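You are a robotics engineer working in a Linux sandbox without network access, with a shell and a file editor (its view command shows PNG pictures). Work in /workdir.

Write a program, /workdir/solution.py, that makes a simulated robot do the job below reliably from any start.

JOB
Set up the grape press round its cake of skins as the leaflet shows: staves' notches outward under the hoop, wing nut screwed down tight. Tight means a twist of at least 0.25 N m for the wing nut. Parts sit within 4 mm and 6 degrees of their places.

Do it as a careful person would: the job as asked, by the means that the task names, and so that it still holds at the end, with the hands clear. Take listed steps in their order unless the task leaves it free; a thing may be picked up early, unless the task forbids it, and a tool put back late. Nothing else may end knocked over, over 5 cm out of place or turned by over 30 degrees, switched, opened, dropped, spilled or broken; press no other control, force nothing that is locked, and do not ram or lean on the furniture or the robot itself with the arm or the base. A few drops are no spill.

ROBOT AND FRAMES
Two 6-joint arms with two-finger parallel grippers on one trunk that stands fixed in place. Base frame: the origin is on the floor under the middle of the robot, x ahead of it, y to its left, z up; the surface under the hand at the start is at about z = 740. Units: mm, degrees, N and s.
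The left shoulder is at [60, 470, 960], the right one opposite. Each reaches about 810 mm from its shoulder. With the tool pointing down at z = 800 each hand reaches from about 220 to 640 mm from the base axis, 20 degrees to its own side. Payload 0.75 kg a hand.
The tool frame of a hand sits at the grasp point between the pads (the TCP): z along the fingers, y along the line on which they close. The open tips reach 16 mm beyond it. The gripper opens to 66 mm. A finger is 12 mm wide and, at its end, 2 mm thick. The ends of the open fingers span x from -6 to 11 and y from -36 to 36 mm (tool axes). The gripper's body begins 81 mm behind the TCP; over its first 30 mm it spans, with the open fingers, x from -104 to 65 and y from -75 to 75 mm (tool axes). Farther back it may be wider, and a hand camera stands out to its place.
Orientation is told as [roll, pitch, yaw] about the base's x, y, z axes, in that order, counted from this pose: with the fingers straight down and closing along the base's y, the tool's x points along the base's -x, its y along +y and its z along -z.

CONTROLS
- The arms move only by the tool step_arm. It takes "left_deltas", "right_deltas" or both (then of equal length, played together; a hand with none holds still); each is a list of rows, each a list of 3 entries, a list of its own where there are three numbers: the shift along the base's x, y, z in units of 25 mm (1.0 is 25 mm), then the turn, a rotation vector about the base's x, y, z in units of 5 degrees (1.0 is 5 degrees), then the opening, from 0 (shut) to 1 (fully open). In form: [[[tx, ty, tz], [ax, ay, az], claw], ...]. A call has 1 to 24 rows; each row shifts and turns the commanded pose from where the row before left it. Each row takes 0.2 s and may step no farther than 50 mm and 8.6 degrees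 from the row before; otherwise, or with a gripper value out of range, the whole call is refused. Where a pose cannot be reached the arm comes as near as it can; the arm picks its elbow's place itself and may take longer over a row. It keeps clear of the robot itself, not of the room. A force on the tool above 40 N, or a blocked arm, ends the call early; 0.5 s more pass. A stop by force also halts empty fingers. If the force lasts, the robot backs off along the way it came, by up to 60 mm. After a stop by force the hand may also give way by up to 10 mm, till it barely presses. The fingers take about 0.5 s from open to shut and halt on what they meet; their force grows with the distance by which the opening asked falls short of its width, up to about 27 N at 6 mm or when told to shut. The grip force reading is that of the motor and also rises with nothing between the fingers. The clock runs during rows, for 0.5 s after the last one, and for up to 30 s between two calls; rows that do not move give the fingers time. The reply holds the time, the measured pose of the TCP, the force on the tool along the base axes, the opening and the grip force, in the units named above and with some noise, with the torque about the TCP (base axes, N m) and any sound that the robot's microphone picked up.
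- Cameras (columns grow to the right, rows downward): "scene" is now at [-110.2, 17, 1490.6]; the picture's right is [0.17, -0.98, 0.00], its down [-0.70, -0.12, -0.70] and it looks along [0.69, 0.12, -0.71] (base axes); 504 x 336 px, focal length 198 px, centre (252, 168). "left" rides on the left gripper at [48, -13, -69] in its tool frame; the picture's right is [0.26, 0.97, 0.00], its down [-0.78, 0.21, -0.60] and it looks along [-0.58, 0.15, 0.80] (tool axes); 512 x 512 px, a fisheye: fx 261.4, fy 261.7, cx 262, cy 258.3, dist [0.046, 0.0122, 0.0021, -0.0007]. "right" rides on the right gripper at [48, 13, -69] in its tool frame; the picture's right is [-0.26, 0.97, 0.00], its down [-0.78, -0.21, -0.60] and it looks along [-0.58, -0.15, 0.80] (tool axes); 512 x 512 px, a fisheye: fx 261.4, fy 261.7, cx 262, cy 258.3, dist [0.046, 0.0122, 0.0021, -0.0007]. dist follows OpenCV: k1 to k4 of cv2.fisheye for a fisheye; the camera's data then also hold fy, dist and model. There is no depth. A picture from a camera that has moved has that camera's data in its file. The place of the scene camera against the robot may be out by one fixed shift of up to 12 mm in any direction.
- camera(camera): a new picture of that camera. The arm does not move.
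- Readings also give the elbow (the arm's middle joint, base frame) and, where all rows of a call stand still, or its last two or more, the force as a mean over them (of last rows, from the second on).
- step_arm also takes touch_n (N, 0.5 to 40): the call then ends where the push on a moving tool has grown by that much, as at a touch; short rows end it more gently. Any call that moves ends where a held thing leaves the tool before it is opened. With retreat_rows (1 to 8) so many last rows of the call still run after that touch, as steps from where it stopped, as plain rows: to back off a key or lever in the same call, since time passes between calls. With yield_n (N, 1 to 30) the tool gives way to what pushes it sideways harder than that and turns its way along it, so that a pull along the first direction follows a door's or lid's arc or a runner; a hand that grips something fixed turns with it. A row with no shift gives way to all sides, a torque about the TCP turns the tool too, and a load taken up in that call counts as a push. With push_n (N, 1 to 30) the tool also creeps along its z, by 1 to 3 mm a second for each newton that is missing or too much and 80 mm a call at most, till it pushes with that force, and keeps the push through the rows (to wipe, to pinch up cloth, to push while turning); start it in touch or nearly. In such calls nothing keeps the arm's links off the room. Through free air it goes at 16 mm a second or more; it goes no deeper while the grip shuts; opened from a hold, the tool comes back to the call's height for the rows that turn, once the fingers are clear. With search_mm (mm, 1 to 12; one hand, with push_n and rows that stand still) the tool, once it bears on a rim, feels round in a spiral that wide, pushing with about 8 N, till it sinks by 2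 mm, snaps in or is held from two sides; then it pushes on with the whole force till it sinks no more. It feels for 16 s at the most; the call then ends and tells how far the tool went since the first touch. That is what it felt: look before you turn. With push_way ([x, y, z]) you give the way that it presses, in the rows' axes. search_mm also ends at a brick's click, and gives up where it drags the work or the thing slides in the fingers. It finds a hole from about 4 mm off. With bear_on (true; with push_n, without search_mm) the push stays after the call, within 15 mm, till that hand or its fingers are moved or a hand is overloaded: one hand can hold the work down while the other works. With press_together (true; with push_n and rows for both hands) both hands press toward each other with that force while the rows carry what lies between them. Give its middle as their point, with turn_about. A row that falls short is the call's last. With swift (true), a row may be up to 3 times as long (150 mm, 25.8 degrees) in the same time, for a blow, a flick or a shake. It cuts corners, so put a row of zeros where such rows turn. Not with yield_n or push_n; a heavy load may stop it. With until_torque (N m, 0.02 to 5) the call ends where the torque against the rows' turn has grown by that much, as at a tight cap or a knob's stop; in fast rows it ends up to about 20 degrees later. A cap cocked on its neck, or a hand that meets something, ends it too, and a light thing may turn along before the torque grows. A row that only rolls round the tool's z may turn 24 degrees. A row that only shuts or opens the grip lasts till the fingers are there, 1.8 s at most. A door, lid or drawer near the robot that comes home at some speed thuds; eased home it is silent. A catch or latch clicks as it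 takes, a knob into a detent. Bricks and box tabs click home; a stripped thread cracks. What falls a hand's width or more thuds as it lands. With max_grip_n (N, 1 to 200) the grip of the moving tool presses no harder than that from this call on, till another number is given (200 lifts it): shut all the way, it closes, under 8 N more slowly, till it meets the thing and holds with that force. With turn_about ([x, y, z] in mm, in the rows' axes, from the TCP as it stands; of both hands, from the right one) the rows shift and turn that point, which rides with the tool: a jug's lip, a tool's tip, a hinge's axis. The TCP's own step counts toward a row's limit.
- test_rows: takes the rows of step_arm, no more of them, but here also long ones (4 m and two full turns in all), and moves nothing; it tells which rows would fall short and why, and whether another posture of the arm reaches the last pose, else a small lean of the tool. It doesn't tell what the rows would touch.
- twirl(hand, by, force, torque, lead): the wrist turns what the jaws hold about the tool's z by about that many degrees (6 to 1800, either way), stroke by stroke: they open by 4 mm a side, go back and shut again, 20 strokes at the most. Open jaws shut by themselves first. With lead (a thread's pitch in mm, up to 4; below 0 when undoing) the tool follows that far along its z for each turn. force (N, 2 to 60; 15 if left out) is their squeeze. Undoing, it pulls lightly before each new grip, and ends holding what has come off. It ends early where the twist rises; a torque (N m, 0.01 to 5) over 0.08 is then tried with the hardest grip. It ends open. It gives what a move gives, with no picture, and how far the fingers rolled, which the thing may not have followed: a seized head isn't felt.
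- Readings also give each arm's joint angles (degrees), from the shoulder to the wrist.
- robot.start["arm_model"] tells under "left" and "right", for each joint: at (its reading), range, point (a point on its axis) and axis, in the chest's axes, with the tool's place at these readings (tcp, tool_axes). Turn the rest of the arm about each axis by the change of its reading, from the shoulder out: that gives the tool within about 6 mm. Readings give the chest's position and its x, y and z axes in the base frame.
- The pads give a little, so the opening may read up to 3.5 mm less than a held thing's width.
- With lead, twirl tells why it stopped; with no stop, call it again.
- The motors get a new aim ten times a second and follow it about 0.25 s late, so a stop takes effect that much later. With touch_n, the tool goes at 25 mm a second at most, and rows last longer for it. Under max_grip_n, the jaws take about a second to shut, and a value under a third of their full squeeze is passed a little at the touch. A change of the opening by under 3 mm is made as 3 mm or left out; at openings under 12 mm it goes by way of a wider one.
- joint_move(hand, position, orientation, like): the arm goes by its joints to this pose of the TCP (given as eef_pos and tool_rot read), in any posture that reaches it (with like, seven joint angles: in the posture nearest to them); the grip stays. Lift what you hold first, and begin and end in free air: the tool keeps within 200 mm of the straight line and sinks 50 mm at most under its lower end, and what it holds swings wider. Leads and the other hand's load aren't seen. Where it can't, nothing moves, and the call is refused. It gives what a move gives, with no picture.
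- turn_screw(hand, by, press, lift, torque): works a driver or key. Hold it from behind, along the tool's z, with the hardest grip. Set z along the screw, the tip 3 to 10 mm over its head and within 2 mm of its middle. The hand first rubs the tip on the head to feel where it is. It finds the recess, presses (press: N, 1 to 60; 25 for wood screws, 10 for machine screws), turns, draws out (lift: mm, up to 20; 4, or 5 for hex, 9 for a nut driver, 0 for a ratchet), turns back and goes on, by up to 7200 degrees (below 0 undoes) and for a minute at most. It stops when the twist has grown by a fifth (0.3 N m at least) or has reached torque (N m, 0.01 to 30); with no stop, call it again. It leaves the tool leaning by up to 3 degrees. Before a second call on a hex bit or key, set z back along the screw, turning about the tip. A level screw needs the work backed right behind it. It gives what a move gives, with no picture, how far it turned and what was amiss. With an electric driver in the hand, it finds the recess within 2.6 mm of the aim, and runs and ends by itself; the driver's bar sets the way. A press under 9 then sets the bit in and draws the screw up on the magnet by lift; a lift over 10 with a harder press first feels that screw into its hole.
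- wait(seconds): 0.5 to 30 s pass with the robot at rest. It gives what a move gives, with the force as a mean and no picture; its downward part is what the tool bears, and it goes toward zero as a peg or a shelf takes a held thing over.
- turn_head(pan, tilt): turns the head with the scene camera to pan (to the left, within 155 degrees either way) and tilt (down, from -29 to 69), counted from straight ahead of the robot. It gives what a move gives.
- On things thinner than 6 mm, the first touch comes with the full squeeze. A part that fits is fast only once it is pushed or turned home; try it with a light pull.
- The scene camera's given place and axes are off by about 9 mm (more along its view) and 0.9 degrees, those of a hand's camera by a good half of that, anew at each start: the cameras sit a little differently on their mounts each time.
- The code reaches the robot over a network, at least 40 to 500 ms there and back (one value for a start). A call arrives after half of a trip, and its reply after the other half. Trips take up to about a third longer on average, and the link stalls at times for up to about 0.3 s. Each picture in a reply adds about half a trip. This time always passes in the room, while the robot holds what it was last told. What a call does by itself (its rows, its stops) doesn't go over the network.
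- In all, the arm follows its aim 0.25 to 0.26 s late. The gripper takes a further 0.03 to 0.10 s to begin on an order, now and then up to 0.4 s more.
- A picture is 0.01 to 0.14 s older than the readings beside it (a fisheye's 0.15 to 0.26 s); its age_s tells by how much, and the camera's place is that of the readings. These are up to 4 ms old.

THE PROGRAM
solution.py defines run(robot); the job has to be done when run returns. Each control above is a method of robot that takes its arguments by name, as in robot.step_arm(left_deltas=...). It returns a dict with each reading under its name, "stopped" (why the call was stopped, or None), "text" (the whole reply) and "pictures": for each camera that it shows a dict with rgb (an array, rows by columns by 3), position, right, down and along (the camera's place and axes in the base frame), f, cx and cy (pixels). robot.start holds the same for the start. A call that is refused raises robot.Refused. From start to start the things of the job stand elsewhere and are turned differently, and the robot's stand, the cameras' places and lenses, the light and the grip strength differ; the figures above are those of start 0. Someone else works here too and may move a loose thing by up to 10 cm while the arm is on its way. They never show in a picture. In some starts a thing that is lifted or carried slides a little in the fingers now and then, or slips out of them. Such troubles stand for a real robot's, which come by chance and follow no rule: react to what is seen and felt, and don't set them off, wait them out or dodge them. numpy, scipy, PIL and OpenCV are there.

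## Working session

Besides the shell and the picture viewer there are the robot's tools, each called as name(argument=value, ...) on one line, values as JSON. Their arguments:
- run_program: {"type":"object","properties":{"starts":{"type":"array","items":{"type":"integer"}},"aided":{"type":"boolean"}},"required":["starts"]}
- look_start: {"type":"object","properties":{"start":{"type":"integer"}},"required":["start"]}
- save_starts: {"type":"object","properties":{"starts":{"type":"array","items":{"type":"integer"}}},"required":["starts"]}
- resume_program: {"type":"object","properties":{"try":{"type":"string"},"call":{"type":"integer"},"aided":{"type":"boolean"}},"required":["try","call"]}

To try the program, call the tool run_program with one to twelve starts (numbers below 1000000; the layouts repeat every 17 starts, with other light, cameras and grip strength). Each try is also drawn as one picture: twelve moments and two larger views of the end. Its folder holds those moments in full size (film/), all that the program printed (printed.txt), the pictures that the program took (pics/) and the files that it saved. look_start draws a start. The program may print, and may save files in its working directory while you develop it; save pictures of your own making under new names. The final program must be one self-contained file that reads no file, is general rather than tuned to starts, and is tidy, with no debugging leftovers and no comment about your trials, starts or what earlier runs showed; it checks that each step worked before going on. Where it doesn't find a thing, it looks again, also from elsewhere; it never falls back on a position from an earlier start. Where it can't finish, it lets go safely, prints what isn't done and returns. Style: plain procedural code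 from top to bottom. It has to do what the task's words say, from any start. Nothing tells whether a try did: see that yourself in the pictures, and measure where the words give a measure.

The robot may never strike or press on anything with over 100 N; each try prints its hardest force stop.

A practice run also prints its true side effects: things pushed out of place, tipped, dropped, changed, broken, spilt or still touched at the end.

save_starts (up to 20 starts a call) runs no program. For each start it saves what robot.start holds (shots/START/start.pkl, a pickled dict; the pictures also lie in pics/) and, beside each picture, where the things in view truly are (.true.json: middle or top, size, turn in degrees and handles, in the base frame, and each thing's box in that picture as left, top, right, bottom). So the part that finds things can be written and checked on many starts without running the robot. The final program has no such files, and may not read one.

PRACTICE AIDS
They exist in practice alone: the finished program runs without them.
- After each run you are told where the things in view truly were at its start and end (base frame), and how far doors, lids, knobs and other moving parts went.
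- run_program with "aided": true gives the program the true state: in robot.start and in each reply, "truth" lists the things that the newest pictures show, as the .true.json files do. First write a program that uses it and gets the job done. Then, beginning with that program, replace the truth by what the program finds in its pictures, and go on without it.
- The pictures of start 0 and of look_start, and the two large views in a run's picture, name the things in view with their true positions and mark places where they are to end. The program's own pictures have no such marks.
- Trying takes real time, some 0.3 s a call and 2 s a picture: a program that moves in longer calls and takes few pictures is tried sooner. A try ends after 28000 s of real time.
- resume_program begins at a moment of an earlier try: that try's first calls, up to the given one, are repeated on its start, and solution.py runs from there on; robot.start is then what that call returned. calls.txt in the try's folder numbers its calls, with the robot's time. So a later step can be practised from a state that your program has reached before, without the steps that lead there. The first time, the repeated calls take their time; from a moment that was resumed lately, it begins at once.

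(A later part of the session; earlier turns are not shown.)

run_program(starts=[68,76,80,84,69,71,72,73,75,77,78,82], aided=true)

```text
start 68: the program ran to its end; ended at 2096 s after 941 calls; force stops 0; side effects: none; picture: runs/037_start68/film.png
truly, at the start (base frame, mm): press base middle [419.0, 3.0, 840.0], turned -100.0 degrees; oak stave middle [609.0, 217.0, 791.0], turned -164.0 degrees; oak stave middle [596.0, 80.0, 791.0], turned -170.0 degrees; oak stave middle [419.0, 432.0, 791.0], turned -111.0 degrees; oak stave middle [359.0, 499.0, 791.0], turned -89.0 degrees; oak stave middle [639.0, -93.0, 791.0], turned 100.0 degrees; oak stave middle [609.0, 300.0, 791.0], turned 114.0 degrees; oak stave middle [512.0, 182.0, 791.0], turned 172.0 degrees; oak stave middle [559.0, 171.0, 791.0], turned -30.0 degrees; iron hoop middle [336.0, -242.0, 749.0], turned 84.0 degrees; half board middle [566.0, -164.0, 760.0], turned -99.0 degrees; dark block middle [526.0, -312.0, 752.0], turned -29.0 degrees; half board middle [635.0, -330.0, 760.0], turned -1.0 degrees; dark block middle [469.0, -478.0, 752.0], turned 54.0 degrees; pressure plate middle [368.0, -409.0, 750.0], turned -166.0 degrees; wing nut middle [516.0, 256.0, 757.0], turned -6.0 degrees
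truly, at the end (base frame, mm): press base middle [420.0, 1.0, 840.0], turned -102.0 degrees; oak stave middle [407.0, -59.0, 817.0], turned -102.0 degrees; oak stave middle [360.0, 14.0, 817.0], turned 168.0 degrees; oak stave middle [471.0, 34.0, 817.0], turned 33.0 degrees; oak stave middle [453.0, -51.0, 817.0], turned -57.0 degrees; oak stave middle [387.0, 53.0, 817.0], turned 123.0 degrees; oak stave middle [433.0, 61.0, 817.0], turned 78.0 degrees; oak stave middle [368.0, -32.0, 817.0], turned -147.0 degrees; iron hoop middle [420.0, 1.0, 855.0], turned -102.0 degrees; half board middle [415.0, -24.0, 860.0], turned -101.0 degrees; dark block middle [398.0, 4.0, 888.0], turned 77.0 degrees; half board middle [425.0, 28.0, 860.0], turned 79.0 degrees; dark block middle [441.0, -3.0, 888.0], turned 76.0 degrees; pressure plate middle [419.0, 2.0, 910.0], turned 154.0 degrees; wing nut middle [420.0, 1.0, 937.0], turned -64.0 degrees; stave holder middle [383.0, 288.0, 749.0], turned -90.0 degrees
The press is set up.
[941 2096s] base [420.   1.] -102.0 est[-1.7 -3.8] 61/0 61/0 61/0 62/0 62/0 60/0 61/0 62/0 hoop(0.0,0.0,115,0,0) board(0.3,-25.5,120,1,0) block(-22.1,-1.6,148,-1,0) board(-0.7,27.4,120,1,0) block(21.4,0.5,148,-2,0) plate(-1.2,0.8,170,-14,0) nut(0.0,0.0,197,38,0)
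[941 2096s] real 2422 cpu 234

start 76: the program ran to its end; ended at 1704 s after 839 calls; force stops 0; side effects: none; picture: runs/037_start76/film.png
truly, at the start (base frame, mm): press base middle [415.0, -8.0, 840.0], turned -2.0 degrees; oak stave middle [493.0, 144.0, 791.0], turned 164.0 degrees; oak stave middle [610.0, 355.0, 791.0], turned 127.0 degrees; oak stave middle [474.0, 359.0, 791.0], turned 117.0 degrees; oak stave middle [591.0, 256.0, 791.0], turned -44.0 degrees; oak stave middle [594.0, -4.0, 791.0], turned -8.0 degrees; oak stave middle [383.0, 149.0, 791.0], turned 178.0 degrees; oak stave middle [596.0, 85.0, 791.0], turned -123.0 degrees; oak stave middle [445.0, 157.0, 791.0], turned -71.0 degrees; iron hoop middle [332.0, -238.0, 749.0], turned 90.0 degrees; half board middle [567.0, -100.0, 760.0], turned 175.0 degrees; dark block middle [612.0, -352.0, 752.0], turned 116.0 degrees; half board middle [512.0, -300.0, 760.0], turned -11.0 degrees; dark block middle [486.0, -445.0, 752.0], turned -9.0 degrees; pressure plate middle [311.0, -405.0, 750.0], turned -7.0 degrees; wing nut middle [559.0, 187.0, 757.0], turned 102.0 degrees
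truly, at the end (base frame, mm): press base middle [415.0, -8.0, 840.0], turned -2.0 degrees; oak stave middle [413.0, -69.0, 817.0], turned -91.0 degrees; oak stave middle [459.0, 34.0, 817.0], turned 43.0 degrees; oak stave middle [371.0, -50.0, 817.0], turned -137.0 degrees; oak stave middle [457.0, -52.0, 817.0], turned -46.0 degrees; oak stave middle [417.0, 53.0, 817.0], turned 88.0 degrees; oak stave middle [354.0, -6.0, 817.0], turned 178.0 degrees; oak stave middle [373.0, 36.0, 817.0], turned 133.0 degrees; iron hoop middle [415.0, -8.0, 855.0], turned -92.0 degrees; half board middle [413.0, -36.0, 860.0], turned -92.0 degrees; dark block middle [437.0, -9.0, 888.0], turned -91.0 degrees; half board middle [414.0, 20.0, 860.0], turned 88.0 degrees; dark block middle [393.0, -8.0, 888.0], turned 90.0 degrees; pressure plate middle [415.0, -9.0, 910.0], turned -50.0 degrees; wing nut middle [415.0, -8.0, 937.0], turned 104.0 degrees; stave holder middle [383.0, 288.0, 749.0], turned -90.0 degrees
The press is set up.
[839 1704s] base [415.  -8.] -2.0 est[ 0.1 -2.7] 61/0 61/0 61/0 61/0 61/0 61/0 61/0 61/0 hoop(0.0,0.0,115,0,0) board(-1.0,-28.1,120,0,0) block(22.0,-0.2,148,1,0) board(-2.0,27.9,120,0,0) block(-22.0,-0.8,148,2,0) plate(0.0,-1.0,170,42,0) nut(0.0,0.0,197,16,0)
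[839 1704s] real 2060 cpu 211

start 80: the program ran to its end; ended at 2049 s after 972 calls; force stops 0; side effects: none; picture: runs/037_start80/film.png
truly, at the start (base frame, mm): press base middle [461.0, -22.0, 840.0], turned -98.0 degrees; oak stave middle [311.0, 18.0, 791.0], turned -76.0 degrees; oak stave middle [645.0, 313.0, 791.0], turned -72.0 degrees; oak stave middle [577.0, 336.0, 791.0], turned 58.0 degrees; oak stave middle [397.0, 381.0, 791.0], turned 104.0 degrees; oak stave middle [623.0, 63.0, 791.0], turned -160.0 degrees; oak stave middle [303.0, 269.0, 791.0], turned -11.0 degrees; oak stave middle [587.0, 118.0, 791.0], turned 100.0 degrees; oak stave middle [456.0, 371.0, 791.0], turned 135.0 degrees; iron hoop middle [362.0, -255.0, 749.0], turned -100.0 degrees; half board middle [548.0, -197.0, 760.0], turned -75.0 degrees; dark block middle [724.0, -363.0, 752.0], turned -113.0 degrees; half board middle [527.0, -336.0, 760.0], turned 29.0 degrees; dark block middle [635.0, -537.0, 752.0], turned 86.0 degrees; pressure plate middle [380.0, -441.0, 750.0], turned 18.0 degrees; wing nut middle [571.0, 237.0, 757.0], turned 73.0 degrees
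truly, at the end (base frame, mm): press base middle [462.0, -24.0, 840.0], turned -100.0 degrees; oak stave middle [412.0, -60.0, 817.0], turned -144.0 degrees; oak stave middle [401.0, -14.0, 817.0], turned 171.0 degrees; oak stave middle [497.0, -74.0, 817.0], turned -54.0 degrees; oak stave middle [452.0, -85.0, 817.0], turned -100.0 degrees; oak stave middle [426.0, 25.0, 817.0], turned 125.0 degrees; oak stave middle [472.0, 36.0, 817.0], turned 80.0 degrees; iron hoop middle [462.0, -25.0, 855.0], turned 81.0 degrees; half board middle [457.0, -51.0, 860.0], turned -99.0 degrees; dark block middle [441.0, -20.0, 888.0], turned -101.0 degrees; half board middle [466.0, 5.0, 860.0], turned 81.0 degrees; dark block middle [484.0, -27.0, 888.0], turned -99.0 degrees; pressure plate middle [462.0, -24.0, 910.0], turned 1.0 degrees; wing nut middle [462.0, -24.0, 937.0], turned 117.0 degrees; stave holder middle [432.0, 238.0, 749.0], turned -90.0 degrees
The press is set up.
[972 2049s] base [462. -24.] -100.0 est[5.3 0.8] 61/0 62/0 62/0 61/0 62/0 61/0 61/0 61/0 hoop(0.2,-1.0,115,1,0) board(-0.2,-27.5,120,1,0) block(-21.4,0.3,148,-1,0) board(-1.1,29.3,120,1,0) block(22.2,0.9,148,1,0) plate(0.0,0.0,170,11,0) nut(0.0,0.0,197,37,0)
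[972 2049s] real 2433 cpu 280

start 84: the program ran to its end; ended at 2023 s after 813 calls; force stops 0; side effects: none; picture: runs/037_start84/film.png
truly, at the start (base frame, mm): press base middle [420.0, 103.0, 840.0], turned -90.0 degrees; oak stave middle [613.0, 323.0, 791.0], turned -174.0 degrees; oak stave middle [390.0, 260.0, 791.0], turned -148.0 degrees; oak stave middle [311.0, 547.0, 791.0], turned -28.0 degrees; oak stave middle [274.0, 233.0, 791.0], turned 9.0 degrees; oak stave middle [487.0, 270.0, 791.0], turned 71.0 degrees; oak stave middle [629.0, 271.0, 791.0], turned -92.0 degrees; oak stave middle [593.0, 195.0, 791.0], turned 72.0 degrees; oak stave middle [335.0, 234.0, 791.0], turned 96.0 degrees; iron hoop middle [379.0, -134.0, 749.0], turned -86.0 degrees; half board middle [604.0, -53.0, 760.0], turned 180.0 degrees; dark block middle [589.0, -242.0, 752.0], turned -19.0 degrees; half board middle [621.0, -389.0, 760.0], turned -127.0 degrees; dark block middle [384.0, -358.0, 752.0], turned -69.0 degrees; pressure plate middle [293.0, -300.0, 750.0], turned -100.0 degrees; wing nut middle [499.0, 338.0, 757.0], turned 96.0 degrees
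truly, at the end (base frame, mm): press base middle [420.0, 103.0, 840.0], turned -90.0 degrees; oak stave middle [420.0, 42.0, 817.0], turned -90.0 degrees; oak stave middle [378.0, 147.0, 817.0], turned 134.0 degrees; oak stave middle [359.0, 103.0, 817.0], turned 179.0 degrees; oak stave middle [463.0, 60.0, 817.0], turned -45.0 degrees; oak stave middle [421.0, 164.0, 817.0], turned 90.0 degrees; oak stave middle [377.0, 60.0, 817.0], turned -136.0 degrees; oak stave middle [464.0, 146.0, 817.0], turned 45.0 degrees; iron hoop middle [421.0, 103.0, 855.0], turned -91.0 degrees; half board middle [420.0, 76.0, 860.0], turned -90.0 degrees; dark block middle [442.0, 102.0, 888.0], turned 89.0 degrees; half board middle [421.0, 131.0, 860.0], turned 90.0 degrees; dark block middle [400.0, 104.0, 888.0], turned -92.0 degrees; pressure plate middle [420.0, 103.0, 910.0], turned -160.0 degrees; wing nut middle [420.0, 103.0, 937.0], turned -55.0 degrees; stave holder middle [383.0, 388.0, 749.0], turned -90.0 degrees
The press is set up.
[813 2022s] base [420. 103.] -90.0 est[ 1.6 -4.8] 61/0 61/0 61/0 61/0 61/0 61/0 62/0 61/0 hoop(1.0,0.0,115,-1,0) board(0.0,-27.0,120,0,0) block(22.0,-1.0,148,-1,0) board(1.0,28.0,120,0,0) block(-20.0,1.0,148,-2,0) plate(0.0,0.0,170,20,0) nut(0.0,0.0,197,35,0)
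[813 2022s] real 2240 cpu 235

start 69: the program ran to its end; ended at 2211 s after 959 calls; force stops 0; side effects: none; picture: runs/037_start69/film.png
truly, at the start (base frame, mm): press base middle [451.0, -44.0, 840.0], turned -88.0 degrees; oak stave middle [339.0, 393.0, 791.0], turned 7.0 degrees; oak stave middle [614.0, -8.0, 791.0], turned 152.0 degrees; oak stave middle [309.0, 28.0, 791.0], turned -65.0 degrees; oak stave middle [620.0, 179.0, 791.0], turned 109.0 degrees; oak stave middle [565.0, 423.0, 791.0], turned 65.0 degrees; oak stave middle [629.0, 345.0, 791.0], turned 169.0 degrees; oak stave middle [311.0, 216.0, 791.0], turned 174.0 degrees; oak stave middle [595.0, 137.0, 791.0], turned 111.0 degrees; iron hoop middle [360.0, -289.0, 749.0], turned -88.0 degrees; half board middle [633.0, -274.0, 760.0], turned -70.0 degrees; dark block middle [540.0, -399.0, 752.0], turned -35.0 degrees; half board middle [665.0, -403.0, 760.0], turned 58.0 degrees; dark block middle [420.0, -475.0, 752.0], turned 173.0 degrees; pressure plate middle [459.0, -569.0, 750.0], turned 38.0 degrees; wing nut middle [624.0, 254.0, 757.0], turned -125.0 degrees
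truly, at the end (base frame, mm): press base middle [486.0, -114.0, 840.0], turned -89.0 degrees; oak stave middle [442.0, -71.0, 817.0], turned 136.0 degrees; oak stave middle [425.0, -115.0, 817.0], turned -179.0 degrees; oak stave middle [444.0, -158.0, 817.0], turned -134.0 degrees; oak stave middle [487.0, -174.0, 817.0], turned -89.0 degrees; oak stave middle [485.0, -53.0, 817.0], turned 91.0 degrees; iron hoop middle [485.0, -113.0, 855.0], turned 91.0 degrees; half board middle [488.0, -141.0, 860.0], turned -88.0 degrees; dark block middle [510.0, -112.0, 888.0], turned 91.0 degrees; half board middle [487.0, -84.0, 860.0], turned 91.0 degrees; dark block middle [465.0, -114.0, 888.0], turned -89.0 degrees; pressure plate middle [485.0, -113.0, 910.0], turned 35.0 degrees; wing nut middle [486.0, -114.0, 937.0], turned 127.0 degrees; stave holder middle [432.0, 238.0, 749.0], turned -90.0 degrees
The press is set up.
[959 2210s] base [ 486. -114.] -89.0 est[3.1 4.3] 61/0 61/0 60/0 62/0 61/0 61/0 60/0 61/0 hoop(-1.0,1.0,115,0,0) board(1.5,-27.0,120,1,0) block(24.0,1.6,148,0,0) board(1.5,30.0,120,0,0) block(-21.0,0.4,148,0,0) plate(-1.0,1.0,170,34,0) nut(0.0,0.0,197,36,0)
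[959 2210s] real 2620 cpu 309

start 71: the program ran to its end; ended at 2003 s after 935 calls; force stops 0; side effects: none; picture: runs/037_start71/film.png
truly, at the start (base frame, mm): press base middle [474.0, -27.0, 840.0], turned -89.0 degrees; oak stave middle [488.0, 141.0, 791.0], turned 60.0 degrees; oak stave middle [324.0, -63.0, 791.0], turned -15.0 degrees; oak stave middle [484.0, 201.0, 791.0], turned -40.0 degrees; oak stave middle [304.0, 12.0, 791.0], turned 0.0 degrees; oak stave middle [490.0, 331.0, 791.0], turned -16.0 degrees; oak stave middle [527.0, 259.0, 791.0], turned 78.0 degrees; oak stave middle [316.0, 383.0, 791.0], turned 26.0 degrees; oak stave middle [391.0, 395.0, 791.0], turned 50.0 degrees; iron hoop middle [309.0, -257.0, 749.0], turned -94.0 degrees; half board middle [531.0, -184.0, 760.0], turned -102.0 degrees; dark block middle [534.0, -461.0, 752.0], turned -2.0 degrees; half board middle [482.0, -293.0, 760.0], turned 112.0 degrees; dark block middle [341.0, -489.0, 752.0], turned -40.0 degrees; pressure plate middle [434.0, -392.0, 750.0], turned -3.0 degrees; wing nut middle [593.0, 170.0, 757.0], turned -77.0 degrees
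truly, at the end (base frame, mm): press base middle [474.0, -27.0, 840.0], turned -89.0 degrees; oak stave middle [473.0, 33.0, 817.0], turned 91.0 degrees; oak stave middle [474.0, -88.0, 817.0], turned -89.0 degrees; oak stave middle [430.0, 15.0, 817.0], turned 136.0 degrees; oak stave middle [431.0, -71.0, 817.0], turned -134.0 degrees; oak stave middle [413.0, -28.0, 817.0], turned -179.0 degrees; iron hoop middle [474.0, -28.0, 855.0], turned 91.0 degrees; half board middle [475.0, -53.0, 860.0], turned -89.0 degrees; dark block middle [454.0, -28.0, 888.0], turned 91.0 degrees; half board middle [473.0, 0.0, 860.0], turned 91.0 degrees; dark block middle [496.0, -26.0, 888.0], turned -87.0 degrees; pressure plate middle [474.0, -28.0, 910.0], turned -41.0 degrees; wing nut middle [474.0, -27.0, 937.0], turned -72.0 degrees; stave holder middle [383.0, 238.0, 749.0], turned -90.0 degrees
The press is set up.
[935 2003s] base [474. -27.] -89.0 est[6.5 0.4] 60/0 60/0 61/0 61/0 61/0 61/0 62/0 61/0 hoop(-0.0,-1.0,115,0,0) board(0.5,-26.0,120,0,0) block(-20.0,-0.7,148,0,0) board(-0.5,27.0,120,0,0) block(22.0,0.6,148,2,0) plate(-0.0,-1.0,170,-42,0) nut(0.0,0.0,197,17,0)
[935 2003s] real 2427 cpu 255

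start 72: the program ran to its end; ended at 1992 s after 839 calls; force stops 0; side effects: none; picture: runs/037_start72/film.png
truly, at the start (base frame, mm): press base middle [500.0, -39.0, 840.0], turned 79.0 degrees; oak stave middle [323.0, 92.0, 791.0], turned -154.0 degrees; oak stave middle [400.0, 113.0, 791.0], turned 60.0 degrees; oak stave middle [519.0, 334.0, 791.0], turned -25.0 degrees; oak stave middle [411.0, 438.0, 791.0], turned -169.0 degrees; oak stave middle [452.0, 367.0, 791.0], turned 86.0 degrees; oak stave middle [511.0, 216.0, 791.0], turned 175.0 degrees; oak stave middle [319.0, 388.0, 791.0], turned 159.0 degrees; oak stave middle [648.0, 126.0, 791.0], turned 63.0 degrees; iron hoop middle [385.0, -287.0, 749.0], turned -87.0 degrees; half board middle [606.0, -224.0, 760.0], turned -86.0 degrees; dark block middle [505.0, -333.0, 752.0], turned 87.0 degrees; half board middle [614.0, -323.0, 760.0], turned -67.0 degrees; dark block middle [599.0, -432.0, 752.0], turned -138.0 degrees; pressure plate middle [423.0, -488.0, 750.0], turned -9.0 degrees; wing nut middle [619.0, 194.0, 757.0], turned -107.0 degrees
truly, at the end (base frame, mm): press base middle [500.0, -39.0, 840.0], turned 79.0 degrees; oak stave middle [560.0, -50.0, 817.0], turned -10.0 degrees; oak stave middle [550.0, -4.0, 817.0], turned 34.0 degrees; oak stave middle [449.0, -74.0, 817.0], turned -145.0 degrees; oak stave middle [465.0, 11.0, 817.0], turned 125.0 degrees; oak stave middle [488.0, -99.0, 817.0], turned -101.0 degrees; oak stave middle [511.0, 21.0, 817.0], turned 80.0 degrees; oak stave middle [440.0, -28.0, 817.0], turned 170.0 degrees; iron hoop middle [500.0, -40.0, 855.0], turned -100.0 degrees; half board middle [494.0, -64.0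, 860.0], turned -100.0 degrees; dark block middle [521.0, -45.0, 888.0], turned 80.0 degrees; half board middle [504.0, -13.0, 860.0], turned 79.0 degrees; dark block middle [480.0, -36.0, 888.0], turned -103.0 degrees; pressure plate middle [501.0, -39.0, 910.0], turned -14.0 degrees; wing nut middle [678.0, 204.0, 757.0], turned -103.0 degrees; stave holder middle [432.0, 238.0, 749.0], turned -90.0 degrees
Not done: starting the nut, tightening the nut, keeping the blocks even
[839 1992s] base [500. -39.] 79.0 est[ 3.9 -4.9] 61/0 60/0 61/0 62/0 61/0 61/0 61/0 61/0 hoop(0.2,-1.0,115,1,0) board(-1.1,-25.7,120,1,0) block(21.8,-1.9,148,1,0) board(-1.0,26.3,120,0,0) block(-20.2,-0.9,148,-2,0) plate(1.0,0.2,170,-3,0)
[839 1992s] real 2241 cpu 297

start 73: the program ran to its end; ended at 2039 s after 1036 calls; force stops 0; side effects: none; picture: runs/037_start73/film.png
truly, at the start (base frame, mm): press base middle [522.0, 55.0, 840.0], turned 180.0 degrees; oak stave middle [310.0, 68.0, 791.0], turned -6.0 degrees; oak stave middle [376.0, 120.0, 791.0], turned 149.0 degrees; oak stave middle [464.0, 202.0, 791.0], turned 3.0 degrees; oak stave middle [639.0, 426.0, 791.0], turned -11.0 degrees; oak stave middle [437.0, 486.0, 791.0], turned -106.0 degrees; oak stave middle [540.0, 269.0, 791.0], turned -149.0 degrees; oak stave middle [570.0, 347.0, 791.0], turned -33.0 degrees; oak stave middle [639.0, 362.0, 791.0], turned -120.0 degrees; iron hoop middle [388.0, -176.0, 749.0], turned -112.0 degrees; half board middle [571.0, -115.0, 760.0], turned -92.0 degrees; dark block middle [577.0, -426.0, 752.0], turned 72.0 degrees; half board middle [585.0, -233.0, 760.0], turned -101.0 degrees; dark block middle [415.0, -402.0, 752.0], turned 96.0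 degrees; pressure plate middle [328.0, -352.0, 750.0], turned 8.0 degrees; wing nut middle [607.0, 250.0, 757.0], turned 160.0 degrees
truly, at the end (base frame, mm): press base middle [520.0, 57.0, 840.0], turned 180.0 degrees; oak stave middle [563.0, 100.0, 817.0], turned 45.0 degrees; oak stave middle [520.0, 119.0, 817.0], turned 90.0 degrees; oak stave middle [459.0, 58.0, 817.0], turned -180.0 degrees; oak stave middle [477.0, 101.0, 817.0], turned 135.0 degrees; oak stave middle [520.0, -4.0, 817.0], turned -90.0 degrees; oak stave middle [477.0, 14.0, 817.0], turned -135.0 degrees; iron hoop middle [520.0, 58.0, 855.0], turned -90.0 degrees; half board middle [520.0, 31.0, 860.0], turned -90.0 degrees; dark block middle [500.0, 59.0, 888.0], turned 92.0 degrees; half board middle [520.0, 86.0, 860.0], turned 90.0 degrees; dark block middle [543.0, 59.0, 888.0], turned 89.0 degrees; pressure plate middle [519.0, 58.0, 910.0], turned -72.0 degrees; wing nut middle [520.0, 57.0, 937.0], turned 126.0 degrees; stave holder middle [432.0, 338.0, 749.0], turned -90.0 degrees
The press is set up.
[1036 2039s] base [520.  57.] 180.0 est[1.8 3.2] 61/0 62/0 61/0 61/0 61/0 62/0 61/0 61/0 hoop(0.0,1.0,115,0,0) board(0.0,-26.0,120,0,0) block(-20.0,2.0,148,2,180) board(0.0,29.0,120,0,0) block(23.0,2.0,148,-1,0) plate(-1.0,1.0,170,18,0) nut(0.0,0.0,197,36,0)
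[1036 2039s] real 2437 cpu 301

start 75: the program ran to its end; ended at 1899 s after 760 calls; force stops 0; side effects: none; picture: runs/037_start75/film.png
truly, at the start (base frame, mm): press base middle [499.0, -86.0, 840.0], turned 3.0 degrees; oak stave middle [395.0, 110.0, 796.0], turned -90.0 degrees; oak stave middle [314.0, 225.0, 791.0], turned 179.0 degrees; oak stave middle [574.0, 195.0, 791.0], turned -170.0 degrees; oak stave middle [490.0, 355.0, 791.0], turned 41.0 degrees; oak stave middle [537.0, 178.0, 791.0], turned 23.0 degrees; oak stave middle [563.0, 249.0, 791.0], turned 112.0 degrees; oak stave middle [556.0, 110.0, 791.0], turned -155.0 degrees; oak stave middle [509.0, 53.0, 791.0], turned 103.0 degrees; iron hoop middle [389.0, -303.0, 749.0], turned -93.0 degrees; half board middle [590.0, -271.0, 760.0], turned -102.0 degrees; dark block middle [553.0, -356.0, 752.0], turned -178.0 degrees; half board middle [650.0, -380.0, 760.0], turned 176.0 degrees; dark block middle [559.0, -539.0, 752.0], turned -40.0 degrees; pressure plate middle [345.0, -531.0, 750.0], turned 20.0 degrees; wing nut middle [618.0, 223.0, 757.0], turned -95.0 degrees
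truly, at the end (base frame, mm): press base middle [499.0, -86.0, 840.0], turned 3.0 degrees; oak stave middle [438.0, -89.0, 817.0], turned -176.0 degrees; oak stave middle [502.0, -147.0, 817.0], turned -87.0 degrees; oak stave middle [454.0, -45.0, 817.0], turned 138.0 degrees; oak stave middle [458.0, -131.0, 817.0], turned -132.0 degrees; oak stave middle [496.0, -25.0, 817.0], turned 93.0 degrees; iron hoop middle [499.0, -86.0, 855.0], turned 94.0 degrees; half board middle [501.0, -114.0, 860.0], turned -87.0 degrees; dark block middle [477.0, -86.0, 888.0], turned -88.0 degrees; half board middle [498.0, -58.0, 860.0], turned 93.0 degrees; dark block middle [521.0, -85.0, 888.0], turned 92.0 degrees; pressure plate middle [499.0, -86.0, 910.0], turned -8.0 degrees; wing nut middle [499.0, -86.0, 937.0], turned -90.0 degrees
The press is set up.
[760 1898s] base [499. -86.] 3.0 est[ 7. -1.] 61/0 62/0 61/0 61/0 61/0 61/0 61/0 61/0 hoop(0.0,0.0,115,1,0) board(0.5,-28.1,120,0,0) block(-22.0,1.2,148,-1,0) board(0.5,28.0,120,0,0) block(22.0,-0.2,148,-1,0) plate(0.0,0.0,170,-11,0) nut(0.0,0.0,197,-3,0)
[760 1898s] real 2164 cpu 205

start 77: the program ran to its end; ended at 2089 s after 983 calls; force stops 0; side effects: none; picture: runs/037_start77/film.png
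truly, at the start (base frame, mm): press base middle [535.0, 10.0, 840.0], turned -90.0 degrees; oak stave middle [381.0, -36.0, 791.0], turned 15.0 degrees; oak stave middle [474.0, 492.0, 791.0], turned 49.0 degrees; oak stave middle [445.0, 314.0, 796.0], turned -90.0 degrees; oak stave middle [621.0, 434.0, 791.0], turned 83.0 degrees; oak stave middle [675.0, 30.0, 791.0], turned 97.0 degrees; oak stave middle [391.0, 79.0, 791.0], turned 176.0 degrees; oak stave middle [358.0, 151.0, 791.0], turned -166.0 degrees; oak stave middle [511.0, 438.0, 791.0], turned 0.0 degrees; iron hoop middle [419.0, -254.0, 749.0], turned -83.0 degrees; half board middle [595.0, -170.0, 760.0], turned 86.0 degrees; dark block middle [685.0, -262.0, 752.0], turned 134.0 degrees; half board middle [568.0, -305.0, 760.0], turned 90.0 degrees; dark block middle [655.0, -421.0, 752.0], turned 38.0 degrees; pressure plate middle [401.0, -412.0, 750.0], turned 20.0 degrees; wing nut middle [623.0, 272.0, 757.0], turned -58.0 degrees
truly, at the end (base frame, mm): press base middle [515.0, -9.0, 840.0], turned -90.0 degrees; oak stave middle [558.0, 35.0, 817.0], turned 45.0 degrees; oak stave middle [473.0, -52.0, 817.0], turned -135.0 degrees; oak stave middle [472.0, 34.0, 817.0], turned 135.0 degrees; oak stave middle [454.0, -9.0, 817.0], turned -180.0 degrees; oak stave middle [516.0, -70.0, 817.0], turned -89.0 degrees; oak stave middle [514.0, 52.0, 817.0], turned 91.0 degrees; iron hoop middle [515.0, -9.0, 855.0], turned -90.0 degrees; half board middle [516.0, -36.0, 860.0], turned -88.0 degrees; dark block middle [495.0, -10.0, 888.0], turned -90.0 degrees; half board middle [514.0, 19.0, 860.0], turned 91.0 degrees; dark block middle [536.0, -10.0, 888.0], turned 97.0 degrees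; pressure plate middle [516.0, -9.0, 910.0], turned 136.0 degrees; wing nut middle [515.0, -9.0, 937.0], turned -53.0 degrees; stave holder middle [482.0, 289.0, 749.0], turned -90.0 degrees
The press is set up.
[983 2088s] base [515.  -9.] -90.0 est[-2.6  3.7] 61/0 62/0 60/0 61/0 61/0 61/0 60/0 61/0 hoop(0.0,0.0,115,0,0) board(1.0,-27.0,120,2,0) block(-20.0,-1.0,148,0,0) board(-1.0,28.0,120,1,0) block(21.0,-1.0,148,7,0) plate(1.0,0.0,170,-44,0) nut(0.0,0.0,197,37,0)
[983 2088s] real 2509 cpu 283

start 78: the program ran to its end; ended at 2760 s after 1144 calls; force stops 0; side effects: none; picture: runs/037_start78/film.png
truly, at the start (base frame, mm): press base middle [483.0, 46.0, 840.0], turned -170.0 degrees; oak stave middle [242.0, 374.0, 746.0], turned 4.0 degrees; oak stave middle [315.0, 32.0, 791.0], turned -85.0 degrees; oak stave middle [439.0, 460.0, 791.0], turned 95.0 degrees; oak stave middle [323.0, 434.0, 791.0], turned -77.0 degrees; oak stave middle [512.0, 400.0, 791.0], turned -155.0 degrees; oak stave middle [655.0, 226.0, 791.0], turned -158.0 degrees; oak stave middle [525.0, 194.0, 791.0], turned -69.0 degrees; oak stave middle [490.0, 245.0, 791.0], turned 154.0 degrees; iron hoop middle [312.0, -224.0, 749.0], turned -94.0 degrees; half board middle [513.0, -165.0, 760.0], turned 1.0 degrees; dark block middle [535.0, -481.0, 752.0], turned -7.0 degrees; half board middle [506.0, -320.0, 760.0], turned 86.0 degrees; dark block middle [302.0, -371.0, 752.0], turned -21.0 degrees; pressure plate middle [311.0, -478.0, 750.0], turned 179.0 degrees; wing nut middle [543.0, 267.0, 757.0], turned 74.0 degrees
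truly, at the end (base frame, mm): press base middle [483.0, 46.0, 840.0], turned -170.0 degrees; oak stave middle [423.0, 36.0, 817.0], turned -170.0 degrees; oak stave middle [473.0, 106.0, 817.0], turned 100.0 degrees; oak stave middle [434.0, 81.0, 817.0], turned 145.0 degrees; oak stave middle [448.0, -4.0, 817.0], turned -126.0 degrees; oak stave middle [493.0, -13.0, 817.0], turned -80.0 degrees; iron hoop middle [484.0, 45.0, 855.0], turned 100.0 degrees; half board middle [488.0, 19.0, 860.0], turned -80.0 degrees; dark block middle [463.0, 43.0, 888.0], turned 101.0 degrees; half board middle [480.0, 72.0, 860.0], turned 100.0 degrees; dark block middle [506.0, 50.0, 888.0], turned -81.0 degrees; pressure plate middle [482.0, 46.0, 910.0], turned 145.0 degrees; wing nut middle [483.0, 46.0, 937.0], turned 117.0 degrees; stave holder middle [382.0, 288.0, 749.0], turned -90.0 degrees
The press is set up.
[1144 2760s] base [483.  46.] -170.0 est[-0.4  1.5] 61/0 60/1 61/0 60/0 61/0 61/0 60/1 61/0 hoop(0.8,-1.2,115,0,0) board(0.2,-27.5,120,0,0) block(-20.2,0.5,148,1,0) board(1.6,26.1,120,0,0) block(23.3,-0.1,148,-1,0) plate(-1.0,0.2,170,-45,0) nut(0.0,0.0,197,17,0)
[1144 2760s] real 3101 cpu 360

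start 82: the program ran to its end; ended at 1611 s after 775 calls; force stops 0; side effects: none; picture: runs/037_start82/film.png
truly, at the start (base frame, mm): press base middle [508.0, -42.0, 840.0], turned -87.0 degrees; oak stave middle [372.0, 64.0, 791.0], turned -13.0 degrees; oak stave middle [311.0, 304.0, 791.0], turned -163.0 degrees; oak stave middle [319.0, 93.0, 791.0], turned -155.0 degrees; oak stave middle [483.0, 410.0, 791.0], turned 131.0 degrees; oak stave middle [581.0, 103.0, 791.0], turned -84.0 degrees; oak stave middle [361.0, -21.0, 791.0], turned -50.0 degrees; oak stave middle [464.0, 107.0, 791.0], turned 108.0 degrees; oak stave middle [578.0, 193.0, 791.0], turned -35.0 degrees; iron hoop middle [381.0, -278.0, 749.0], turned -94.0 degrees; half board middle [601.0, -222.0, 760.0], turned -92.0 degrees; dark block middle [606.0, -418.0, 752.0], turned 43.0 degrees; half board middle [647.0, -318.0, 760.0], turned 108.0 degrees; dark block middle [485.0, -463.0, 752.0], turned -16.0 degrees; pressure plate middle [372.0, -448.0, 750.0], turned 80.0 degrees; wing nut middle [571.0, 265.0, 757.0], turned 22.0 degrees
truly, at the end (base frame, mm): press base middle [508.0, -43.0, 840.0], turned -87.0 degrees; oak stave middle [467.0, -88.0, 817.0], turned -132.0 degrees; oak stave middle [511.0, -103.0, 817.0], turned -86.0 degrees; oak stave middle [548.0, 3.0, 817.0], turned 48.0 degrees; oak stave middle [447.0, -46.0, 817.0], turned -176.0 degrees; oak stave middle [504.0, 18.0, 817.0], turned 93.0 degrees; oak stave middle [462.0, -2.0, 817.0], turned 138.0 degrees; iron hoop middle [508.0, -42.0, 855.0], turned 93.0 degrees; half board middle [511.0, -69.0, 860.0], turned -87.0 degrees; dark block middle [530.0, -40.0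, 888.0], turned 93.0 degrees; half board middle [506.0, -14.0, 860.0], turned 94.0 degrees; dark block middle [486.0, -44.0, 888.0], turned 94.0 degrees; pressure plate middle [508.0, -42.0, 910.0], turned -164.0 degrees; wing nut middle [508.0, -43.0, 937.0], turned -70.0 degrees; stave holder middle [433.0, 238.0, 749.0], turned -90.0 degrees
The press is set up.
[775 1611s] base [508. -43.] -87.0 est[ 0.8 -9.5] 60/0 61/0 60/0 61/0 61/0 61/0 61/0 62/0 hoop(0.1,1.0,115,0,0) board(1.6,-26.1,120,0,0) block(22.1,1.8,148,0,0) board(-0.5,29.1,120,1,0) block(-22.0,0.2,148,1,0) plate(0.1,1.0,170,13,0) nut(0.0,0.0,197,17,0)
[775 1611s] real 1931 cpu 187
```

```bash
cd /workdir; tail -22 runs/037_start72/out.txt | cut -c1-230; echo; sed -n '/checkpoint block0/,$p' runs/037_start77/out.txt | cut -c1-230
```

```text
[756 1775s]   shoved left 3.6 8.5 2.4 2.9 [ 7.2 -5.9 -0.9]
[767 1805s]   blocks [ 1.6 -0.4  0.5] [-0.3 -0.1 -2.4] block(21.8,-1.9,148,1,0) block(-20.2,-0.9,148,-2,0)
[767 1805s] checkpoint plate0
[767 1805s] pressure plate right 34 lean 35.0 turn 60 cost 2.4  [ 426.6 -493.9  750. ]
[782 1835s]   pick True 33.1 [ 0.2 -0.  -0.6  1.1  0.2  1.6]
[788 1849s]   aligned [-0.2 -0.3 48.8  0.1  0.1 -0.3] [-4.7 -4.  -3.9] [ 0.2  0.  -0.6  1.4  0.3  2.2]
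[790 1854s]   lower 37 [ 0.5  0.9 38.1] [ 0.6  0.6 37.6  0.   0.  -0.5] [-0.1  1.   0.7]
[792 1859s]   lower 18 [ 0.8  0.3 19.3] [ 0.9 -0.5 19.   0.3  0.1 -0.8] [0.3 1.4 0.2]
[794 1864s]   lower -1 [ 1.4 -0.5  0.1] [ 0.9 -0.7  0.7  0.1  0.2 -0.4] [0.6 0.2 2.4]
[797 1870s]   seated? [ 1.3 -0.7  0.3  0.1  0.5 -1. ] ('true-base', array([  1.,   0., 170.]), -14.0, 0, 'est', array([  1.2,   0.3, 169.6]))
[809 1908s]   blocks [ 1.9 -0.3  0.6] [-0.3 -0.  -2.4] block(21.8,-1.9,148,1,0) block(-20.2,-0.9,148,-2,0)
[809 1908s] checkpoint nut0
[809 1908s] wing nut left 32.2 lean 40.0 turn 0 cost 6.7  [624.6 189.8 756.8]
[816 1931s]   pick False 53.8 
[822 1944s] wing nut NO PLAN [array([683.6, 200.2, 757.1])]
[825 1952s] wing nut NO PLAN [array([683.3, 200.3, 757.6])]
[831 1968s] wing nut NO PLAN [array([683. , 199.6, 756.9])]
[837 1980s] wing nut NO PLAN [array([681.5, 199.9, 758.1])]
[837 1980s] FAILED wing nut
Not done: starting the nut, tightening the nut, keeping the blocks even
[839 1992s] base [500. -39.] 79.0 est[ 3.9 -4.9] 61/0 60/0 61/0 62/0 61/0 61/0 61/0 61/0 hoop(0.2,-1.0,115,1,0) board(-1.1,-25.7,120,1,0) block(21.8,-1.9,148,1,0) board(-1.0,26.3,120,0,0) block(-20.2,-0.9,148,-2,0) plate(1.0,0.2,1
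[839 1992s] real 2241 cpu 297

[552 1144s] checkpoint block0
[552 1144s] block right 24 lean 50.0 turn 0 cost 4.5  [ 656.8 -419.8  752.1]
[567 1167s]   pick True 22.7 [ 0.1 -0.3 -2.4  2.4 -7.1  0.8]
[581 1186s]   aligned [ 0.  -0.8 11.9 -0.2  0.   0.3] [-6.2 -3.9  0. ] [ 0.3 -0.3 -3.2  2.2 -8.   1. ]
[583 1189s]   lower -1 [ 2.5 -2.1  5.6] [ 3.2 -1.5  7.7 -0.1 -5.4  0.2] [ 1.3 -1.1  5.9]
[588 1196s]   aligned [ 0.5 -0.5 13.1  0.  -0.2  0. ] [11.9  6.8 -1.6] [  1.4  -0.2  -3.5   2.  -13.    0.7]
[590 1199s]   lower -1 [ 1.4 -1.1  5.1] [2.2 0.3 1.5 0.1 0.8 1.1] [ 4.1  0.  10.5]
[593 1204s]   seated? [ 4.6 -0.2 -0.5  0.  -1.   1.7] ('true-base', array([ 20.,   3., 148.]), 93.0, 0, 'est', array([ 21.5,   5.2, 146.9]))
[593 1204s] checkpoint block1
[593 1204s] block right 24 lean 40.0 turn 15 cost 7.7  [ 685.  -259.9  751.9]
[609 1228s]   pick True 22.9 [-1.3  0.1 -1.1 -1.2  1.1 -0.6]
[617 1244s]   aligned [ 0.4  0.5 11.1 -0.2  0.6 -0.2] [ 3.7  2.6 -2.4] [-0.1  0.2 -0.9 -1.1  0.3 -0.6]
[619 1247s]   lower -1 [-1.2  1.   2. ] [-4.7  1.3  1.8  0.6  1.  -0.2] [-0.1 -1.9  4.5]
[625 1254s]   aligned [ 0.2 -0.2 12.2  0.1  0.3 -0.3] [-5.1 -3.4 -0.3] [-2.1  0.3  2.3 -0.6 -0.8 -0.6]
[627 1257s]   lower -1 [0.2 1.1 1.7] [ 1.7  0.9  1.7 -0.1 -1.2 -0.3] [-0.4  0.1  2.3]
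[630 1261s]   seated? [ 4.2  1.1  2.3 -0.3 -0.8 -0.4] ('true-base', array([-20.,  -2., 148.]), -89.0, 0, 'est', array([-20.4,  -4.9, 149.5]))
[641 1296s]   blocks [ 1.7  0.6 -0.1] [3.4 1.8 2.6] block(-20.0,-1.7,148,0,0) block(20.0,2.7,148,2,0)
[652 1321s]   shoved left 2.9 7.5 2.9 3.3 [ 1.7 -1.2 -1.7]
[662 1345s]   blocks [ 1.5  0.6 -0.1] [-2.4  2.   4.1] block(-20.0,-1.7,148,0,0) block(19.9,-3.3,148,5,0)
[679 1372s]   shoved right 3.0 8.5 2.0 1.9 [ 4.9  3.1 -0.9]
[693 1407s]   blocks [ 1.   0.7 -0.2] [2.  1.4 5.3] block(-20.0,-1.7,148,0,0) block(20.0,1.7,148,6,0)
[711 1440s]   shoved left 2.9 8.0 1.7 2.5 [ 4.9 -3.7 -0.9]
[721 1464s]   blocks [1.3 0.8 0. ] [-1.7  1.8  6.4] block(-20.0,-1.7,148,0,0) block(21.0,-2.4,148,7,0)
[721 1464s] checkpoint plate0
[721 1464s] pressure plate right 34 lean 40.0 turn 285 cost 2.7  [ 402.4 -411.5  750. ]
[735 1484s]   pick True 33.4 [-0.1 -0.1  0.   0.9 -0.2  1.8]
[742 1497s]   aligned [ 0.1  0.2 49.8 -0.1  0.3  0.2] [ 4.8  3.7 -2. ] [-0.1 -0.   0.   1.1  0.1  2.1]
[744 1500s]   lower 37 [ 0.6 -0.6 37.4] [ 0.6 -0.9 37.5  0.1  0.1 -0.3] [0.9 0.4 0.2]
[746 1505s]   lower 18 [ 0.6 -0.6 16.4] [ 0.3 -0.6 16.2 -0.   0.2  0.2] [ 1.3  0.5 -0.9]
[748 1509s]   lower -1 [ 1.4 -0.6  0.6] [ 1.1 -0.5  0.8  0.1  0.2 -0.1] [-1.  -0.3  2.6]
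[751 1514s]   seated? [ 1.5 -0.5  0.4 -0.3  0.1 -0.8] ('true-base', array([  1.,   0., 170.]), 136.0, 0, 'est', array([  0.9,   0.6, 169.7]))
[762 1547s]   blocks [ 1.1  1.  -0.3] [-1.4  1.2  6.3] block(-20.0,-1.7,148,0,0) block(21.0,-2.4,148,7,0)
[762 1547s] checkpoint nut0
[762 1547s] wing nut left 32.2 lean 35.0 turn 0 cost 3.3  [617.3 277.  756.6]
[780 1578s]   pick True 31.4 [-0.   0.1 -0.3 -0.1 -0.   0. ]
[802 1604s]   aligned [ 0.2  0.5 14.7  0.1  0.1 -0.1] [-5.3  6.3 -2.2] [ 0.1  0.1 -0.3 -0.1  0.1 -0. ]
[804 1609s]   pressed [-1.  -0.5 -0.8 -0.1  0.6  0. ] [-1.3  3.5  1. ] [ 0.2  0.  -0.6 -0.3 -0.4 -0. ]
[807 1613s]   seated? [-0.6 -0.2 -1.2 -0.2  0.3 -0.4] ('true-base', array([  0.,   0., 209.]), -39.0, 0, 'est', array([ -0.1,  -0.3, 208.8]))
[933 1973s]     twist 0.04 133.0 [-3.2 -3.8 -1.1]
[934 1975s]     twist -0.0 135.0 [3.9 5.5 2.3]
[935 1976s]     twist 0.05 136.6 [-0.2  0.9 -0.6]
[936 1977s]     twist 0.09 138.3 [3.4 4.8 0.8]
[937 1978s]     twist 0.07 140.8 [-0.9  0.2 -0.7]
[938 1980s]     twist 0.13 142.2 [ 0.5  1.1 -0.7]
[939 1981s]     twist 0.13 144.2 [ 2.   1.1 -0.4]
[940 1982s]     twist 0.11 146.2 [4.4 6.4 3. ]
[941 1984s]     twist 0.18 148.1 [ 1.   2.7 -0.1]
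[942 1985s]     twist 0.21 149.2 [6.5 8.2 1.6]
[957 2025s]     twist -0.03 139.4 [1.9 1.3 1. ]
[958 2026s]     twist -0.0 141.0 [-0.3 -0.7  0.3]
[959 2027s]     twist 0.04 142.9 [ 0.  -0.7  0.3]
[960 2028s]     twist 0.14 144.0 [ 0.1 -0.3  2.9]
[961 2030s]     twist 0.31 145.1 [ 0.1 -1.2 -0.7]
[962 2031s]     twist 0.36 146.8 [-0.7 -0.8  0.3]
[963 2032s]     twist 0.37 148.8 [-1.4 -1.7 -1.7]
[964 2034s]     twist 0.41 150.0 [-1.8 -2.7  0.3]
[965 2035s]     twist 0.46 151.9 [-2.6 -4.8  1.6]
[966 2036s]     twist 0.56 153.5 [-3.1 -2.8  1.5]
[971 2049s]   tight right 28 0.6
[982 2082s]   blocks [ 1.   0.4 -0.1] [-1.4  1.7  6.6] block(-20.0,-1.0,148,0,0) block(21.0,-1.0,148,7,0)
The press is set up.
[983 2088s] base [515.  -9.] -90.0 est[-2.6  3.7] 61/0 62/0 60/0 61/0 61/0 61/0 60/0 61/0 hoop(0.0,0.0,115,0,0) board(1.0,-27.0,120,2,0) block(-20.0,-1.0,148,0,0) board(-1.0,28.0,120,1,0) block(21.0,-1.0,148,7,0) plate(1.0,0.0,170
[983 2088s] real 2509 cpu 283
```

```bash
cd /workdir; sed -n '/checkpoint block0/,/checkpoint plate0/p' runs/037_start73/out.txt | cut -c1-230; cd dev; cat ev.py an.py; python3 ev.py 037:69 | tail -12
```

```text
[558 1068s] checkpoint block0
[558 1068s] block right 24 lean 0.0 turn 0 cost 10.3 stop [ 419.  -400.2  752. ]
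[573 1107s]   pick True 22.8 [ 0.4  0.4 -2.2  2.9  1.4  0.2]
[580 1122s]   before release [-0.2 -0.4  0.6  0.  -0.1 -0.1] [-1.8 -3.3  1.7]
[583 1125s]   set down True [347. -30.]
[583 1125s] block left 24 lean 40.0 turn 0 cost 3.9  [347.9 -30.6 752. ]
[599 1153s]   pick True 22.8 [-1.3 -0.2  0.3 -0.4  0.3 -0.1]
[612 1172s]   align: off [-0.1  0.5  5.7  0.2  5.1  0.1]
[619 1180s]   aligned [-0.7 -0.1 12.  -0.2 -1.4 -0.2] [ 3.3 -2.5 -2. ] [-0.9 -0.1 -1.3 -0.7 -1.2 -0. ]
[621 1183s]   lower -1 [-2.3 -1.4  3.8] [-1.8 -1.1  2.4  0.1  0.2 -0.3] [ 1.7 -1.5  9.3]
[624 1188s]   seated? [-3.4 -1.2  1.1 -0.9  0.2 -0.2] ('true-base', array([ 23.,  -3., 148.]), 89.0, 0, 'est', array([ 22.7,  -3.5, 148.4]))
[624 1188s] checkpoint block1
[624 1188s] block right 24 lean 50.0 turn 0 cost 6.3  [ 582.4 -422.9  752. ]
[640 1217s]   pick True 22.9 [ 0.8 -0.1 -3.   1.3 -8.8  0.4]
[641 1219s]   LOST
[649 1233s] block NO PLAN [array([ 534.6, -452.8,  757.8])]
[652 1237s] block NO PLAN [array([ 534.8, -452.6,  757.5])]
[665 1265s] block right 24 lean 50.0 turn 0 cost 6.1  [ 538.6 -450.2  752.5]
[683 1294s]   pick False 0.0 [-0.4  0.   0.4  0.  -0.2  0. ]
[683 1294s]   LOST
[691 1310s] block right 24 lean 50.0 turn 0 cost 6.1  [ 534.6 -451.4  754.7]
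[706 1330s]   pick True 22.8 [ 0.3 -0.  -1.3  0.5 -7.3  0.3]
[720 1350s]   aligned [-0.4  0.  13.3  0.1 -0.1 -0.3] [-8.2 -6.3  0.6] [  1.2  -0.1  -2.8   1.4 -10.7   0.6]
[722 1353s]   lower -1 [-0.9  2.   4.2] [-2.   0.5  2.2 -0.2 -0.2  0.9] [ 3.8  0.9 11.2]
[725 1358s]   seated? [-1.5  0.3  2.3  0.1 -0.3  1.2] ('true-base', array([-20.,   5., 148.]), 91.0, 180, 'est', array([-21.2,   1.7, 149.6]))
[735 1388s]   blocks [-2.7 -1.2  0.9] [-5.4  0.3  0.9] block(-20.0,5.0,148,1,180) block(24.0,-3.0,148,-1,0)
[746 1413s]   shoved left 2.5 6.0 4.6 4.3 [-1.5  1.1  0.3]
[756 1435s]   blocks [-2.8 -1.4  0.9] [-0.9  0.5  2.6] block(-20.0,1.0,148,2,180) block(24.0,-3.0,148,-1,0)
[768 1454s]   shoved right 3.8 7.0 2.4 1.9 [1.2 0.1 1.7]
[782 1488s]   blocks [ 1.3 -1.3 -0.5] [-0.7  0.6  2.9] block(-20.0,1.0,148,2,180) block(23.0,1.0,148,-1,0)
[782 1488s] checkpoint plate0
"""ev.py run...: things that moved while no closed hand was at them"""
from h import *
for run in sys.argv[1:]:
    n=0;known=[];out=[];tcp={}
    for name,k,r in load(run):
        if name=='world': n=k['n'];continue
        if 'left_eef_pos' in r: prev=tcp;tcp={s:(np.array(r[s+'_eef_pos']),r[s+'_grip_width'],r[s+'_gripper_force']) for s in('left','right')}
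        T=r.get('truth') or []
        if not known: known=[dict(t) for t in T];continue
        rest=[];free=list(known)
        for t in T:
            c=[a for a in free if a['name']==t['name'] and norm(np.subtract(a['centre'],t['centre']))<3.6 and abs(wrap(a['yaw']-t['yaw']))<6]
            if c: free.remove(c[0])
            else: rest.append(t)
        for t in rest:
            a=min([a for a in free if a['name']==t['name']],key=lambda a:norm(np.subtract(a['centre'],t['centre'])),default=None)
            if a is None: known.append(dict(t));continue
            free.remove(a)
            near=min(tcp,key=lambda s:norm(tcp[s][0]-t['centre']));d=norm(tcp[near][0]-t['centre'])
            if not(d<85 and tcp[near][2]>8):
                dz=np.subtract(t['centre'],a['centre'])
                seated=t['name']=='iron hoop' and t['centre'][2]==855 or norm(dz[:2])<4 and -9<dz[2]<0 and t['centre'][2]>800
                if not seated: out.append(f"{n+1}:{t['name'].split()[-1]} {np.int32(a['centre']).tolist()}>{np.int32(t['centre']).tolist()} t{t['tilt']} {near[0]}{d:.0f}")
            a.update(t)
    print(run,*out[:14],sep='\n  ')
"""anomalies of a run: python3 dev/an.py 034"""
import glob,sys,re
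for d in sorted(glob.glob(f'/workdir/runs/{sys.argv[1]}_start*')):
    out=[];kind=''
    for l in open(d+'/out.txt'):
        m=re.match(r'\[(\d+) \d+s\] +(.*)',l)
        if not m: continue
        n,t=m.groups()
        if t.startswith('checkpoint'): kind=t.split()[1][:2]+t[-1];tries=0
        e=None
        for k,s in (('PRESS NOT','PRESS'),('LOST','LOST'),('SLID','SLID'),('pick False','pickF'),('set down False','downF'),('not seen in','unseen'),('nut not seen','nutunseen'),('FAILED','FAILED'),('shoved','shove'),('pushed','push'),('free','free')):
            if t.startswith(k): e=s
        if 'NO PLAN' in t: e='NOPLAN'
        if t.startswith(('entry','aligned')):
            tries+=1
            if tries>1: e='retry'
        if e: out.append(f"{n}:{kind}:{e}")
    print(d.split('start')[1],' '.join(out))
  263:stave [627, 346, 835]>[627, 346, 791] t1 l125
  294:stave [321, -5, 794]>[315, -5, 791] t0 l54
  815:nut [486, -114, 948]>[486, -114, 948] t0 r12
  825:nut [486, -114, 947]>[486, -114, 947] t0 r13
  838:nut [486, -114, 946]>[486, -114, 946] t0 r2
  847:nut [486, -114, 945]>[486, -114, 945] t0 r21
  856:nut [486, -114, 944]>[486, -114, 944] t0 r11
  868:nut [486, -114, 943]>[486, -114, 943] t0 r6
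  879:nut [486, -114, 942]>[486, -114, 942] t0 r10
  892:nut [486, -114, 941]>[486, -114, 941] t0 r10
  901:nut [486, -114, 940]>[486, -114, 940] t0 r24
  911:nut [486, -114, 939]>[486, -114, 939] t0 r13
```

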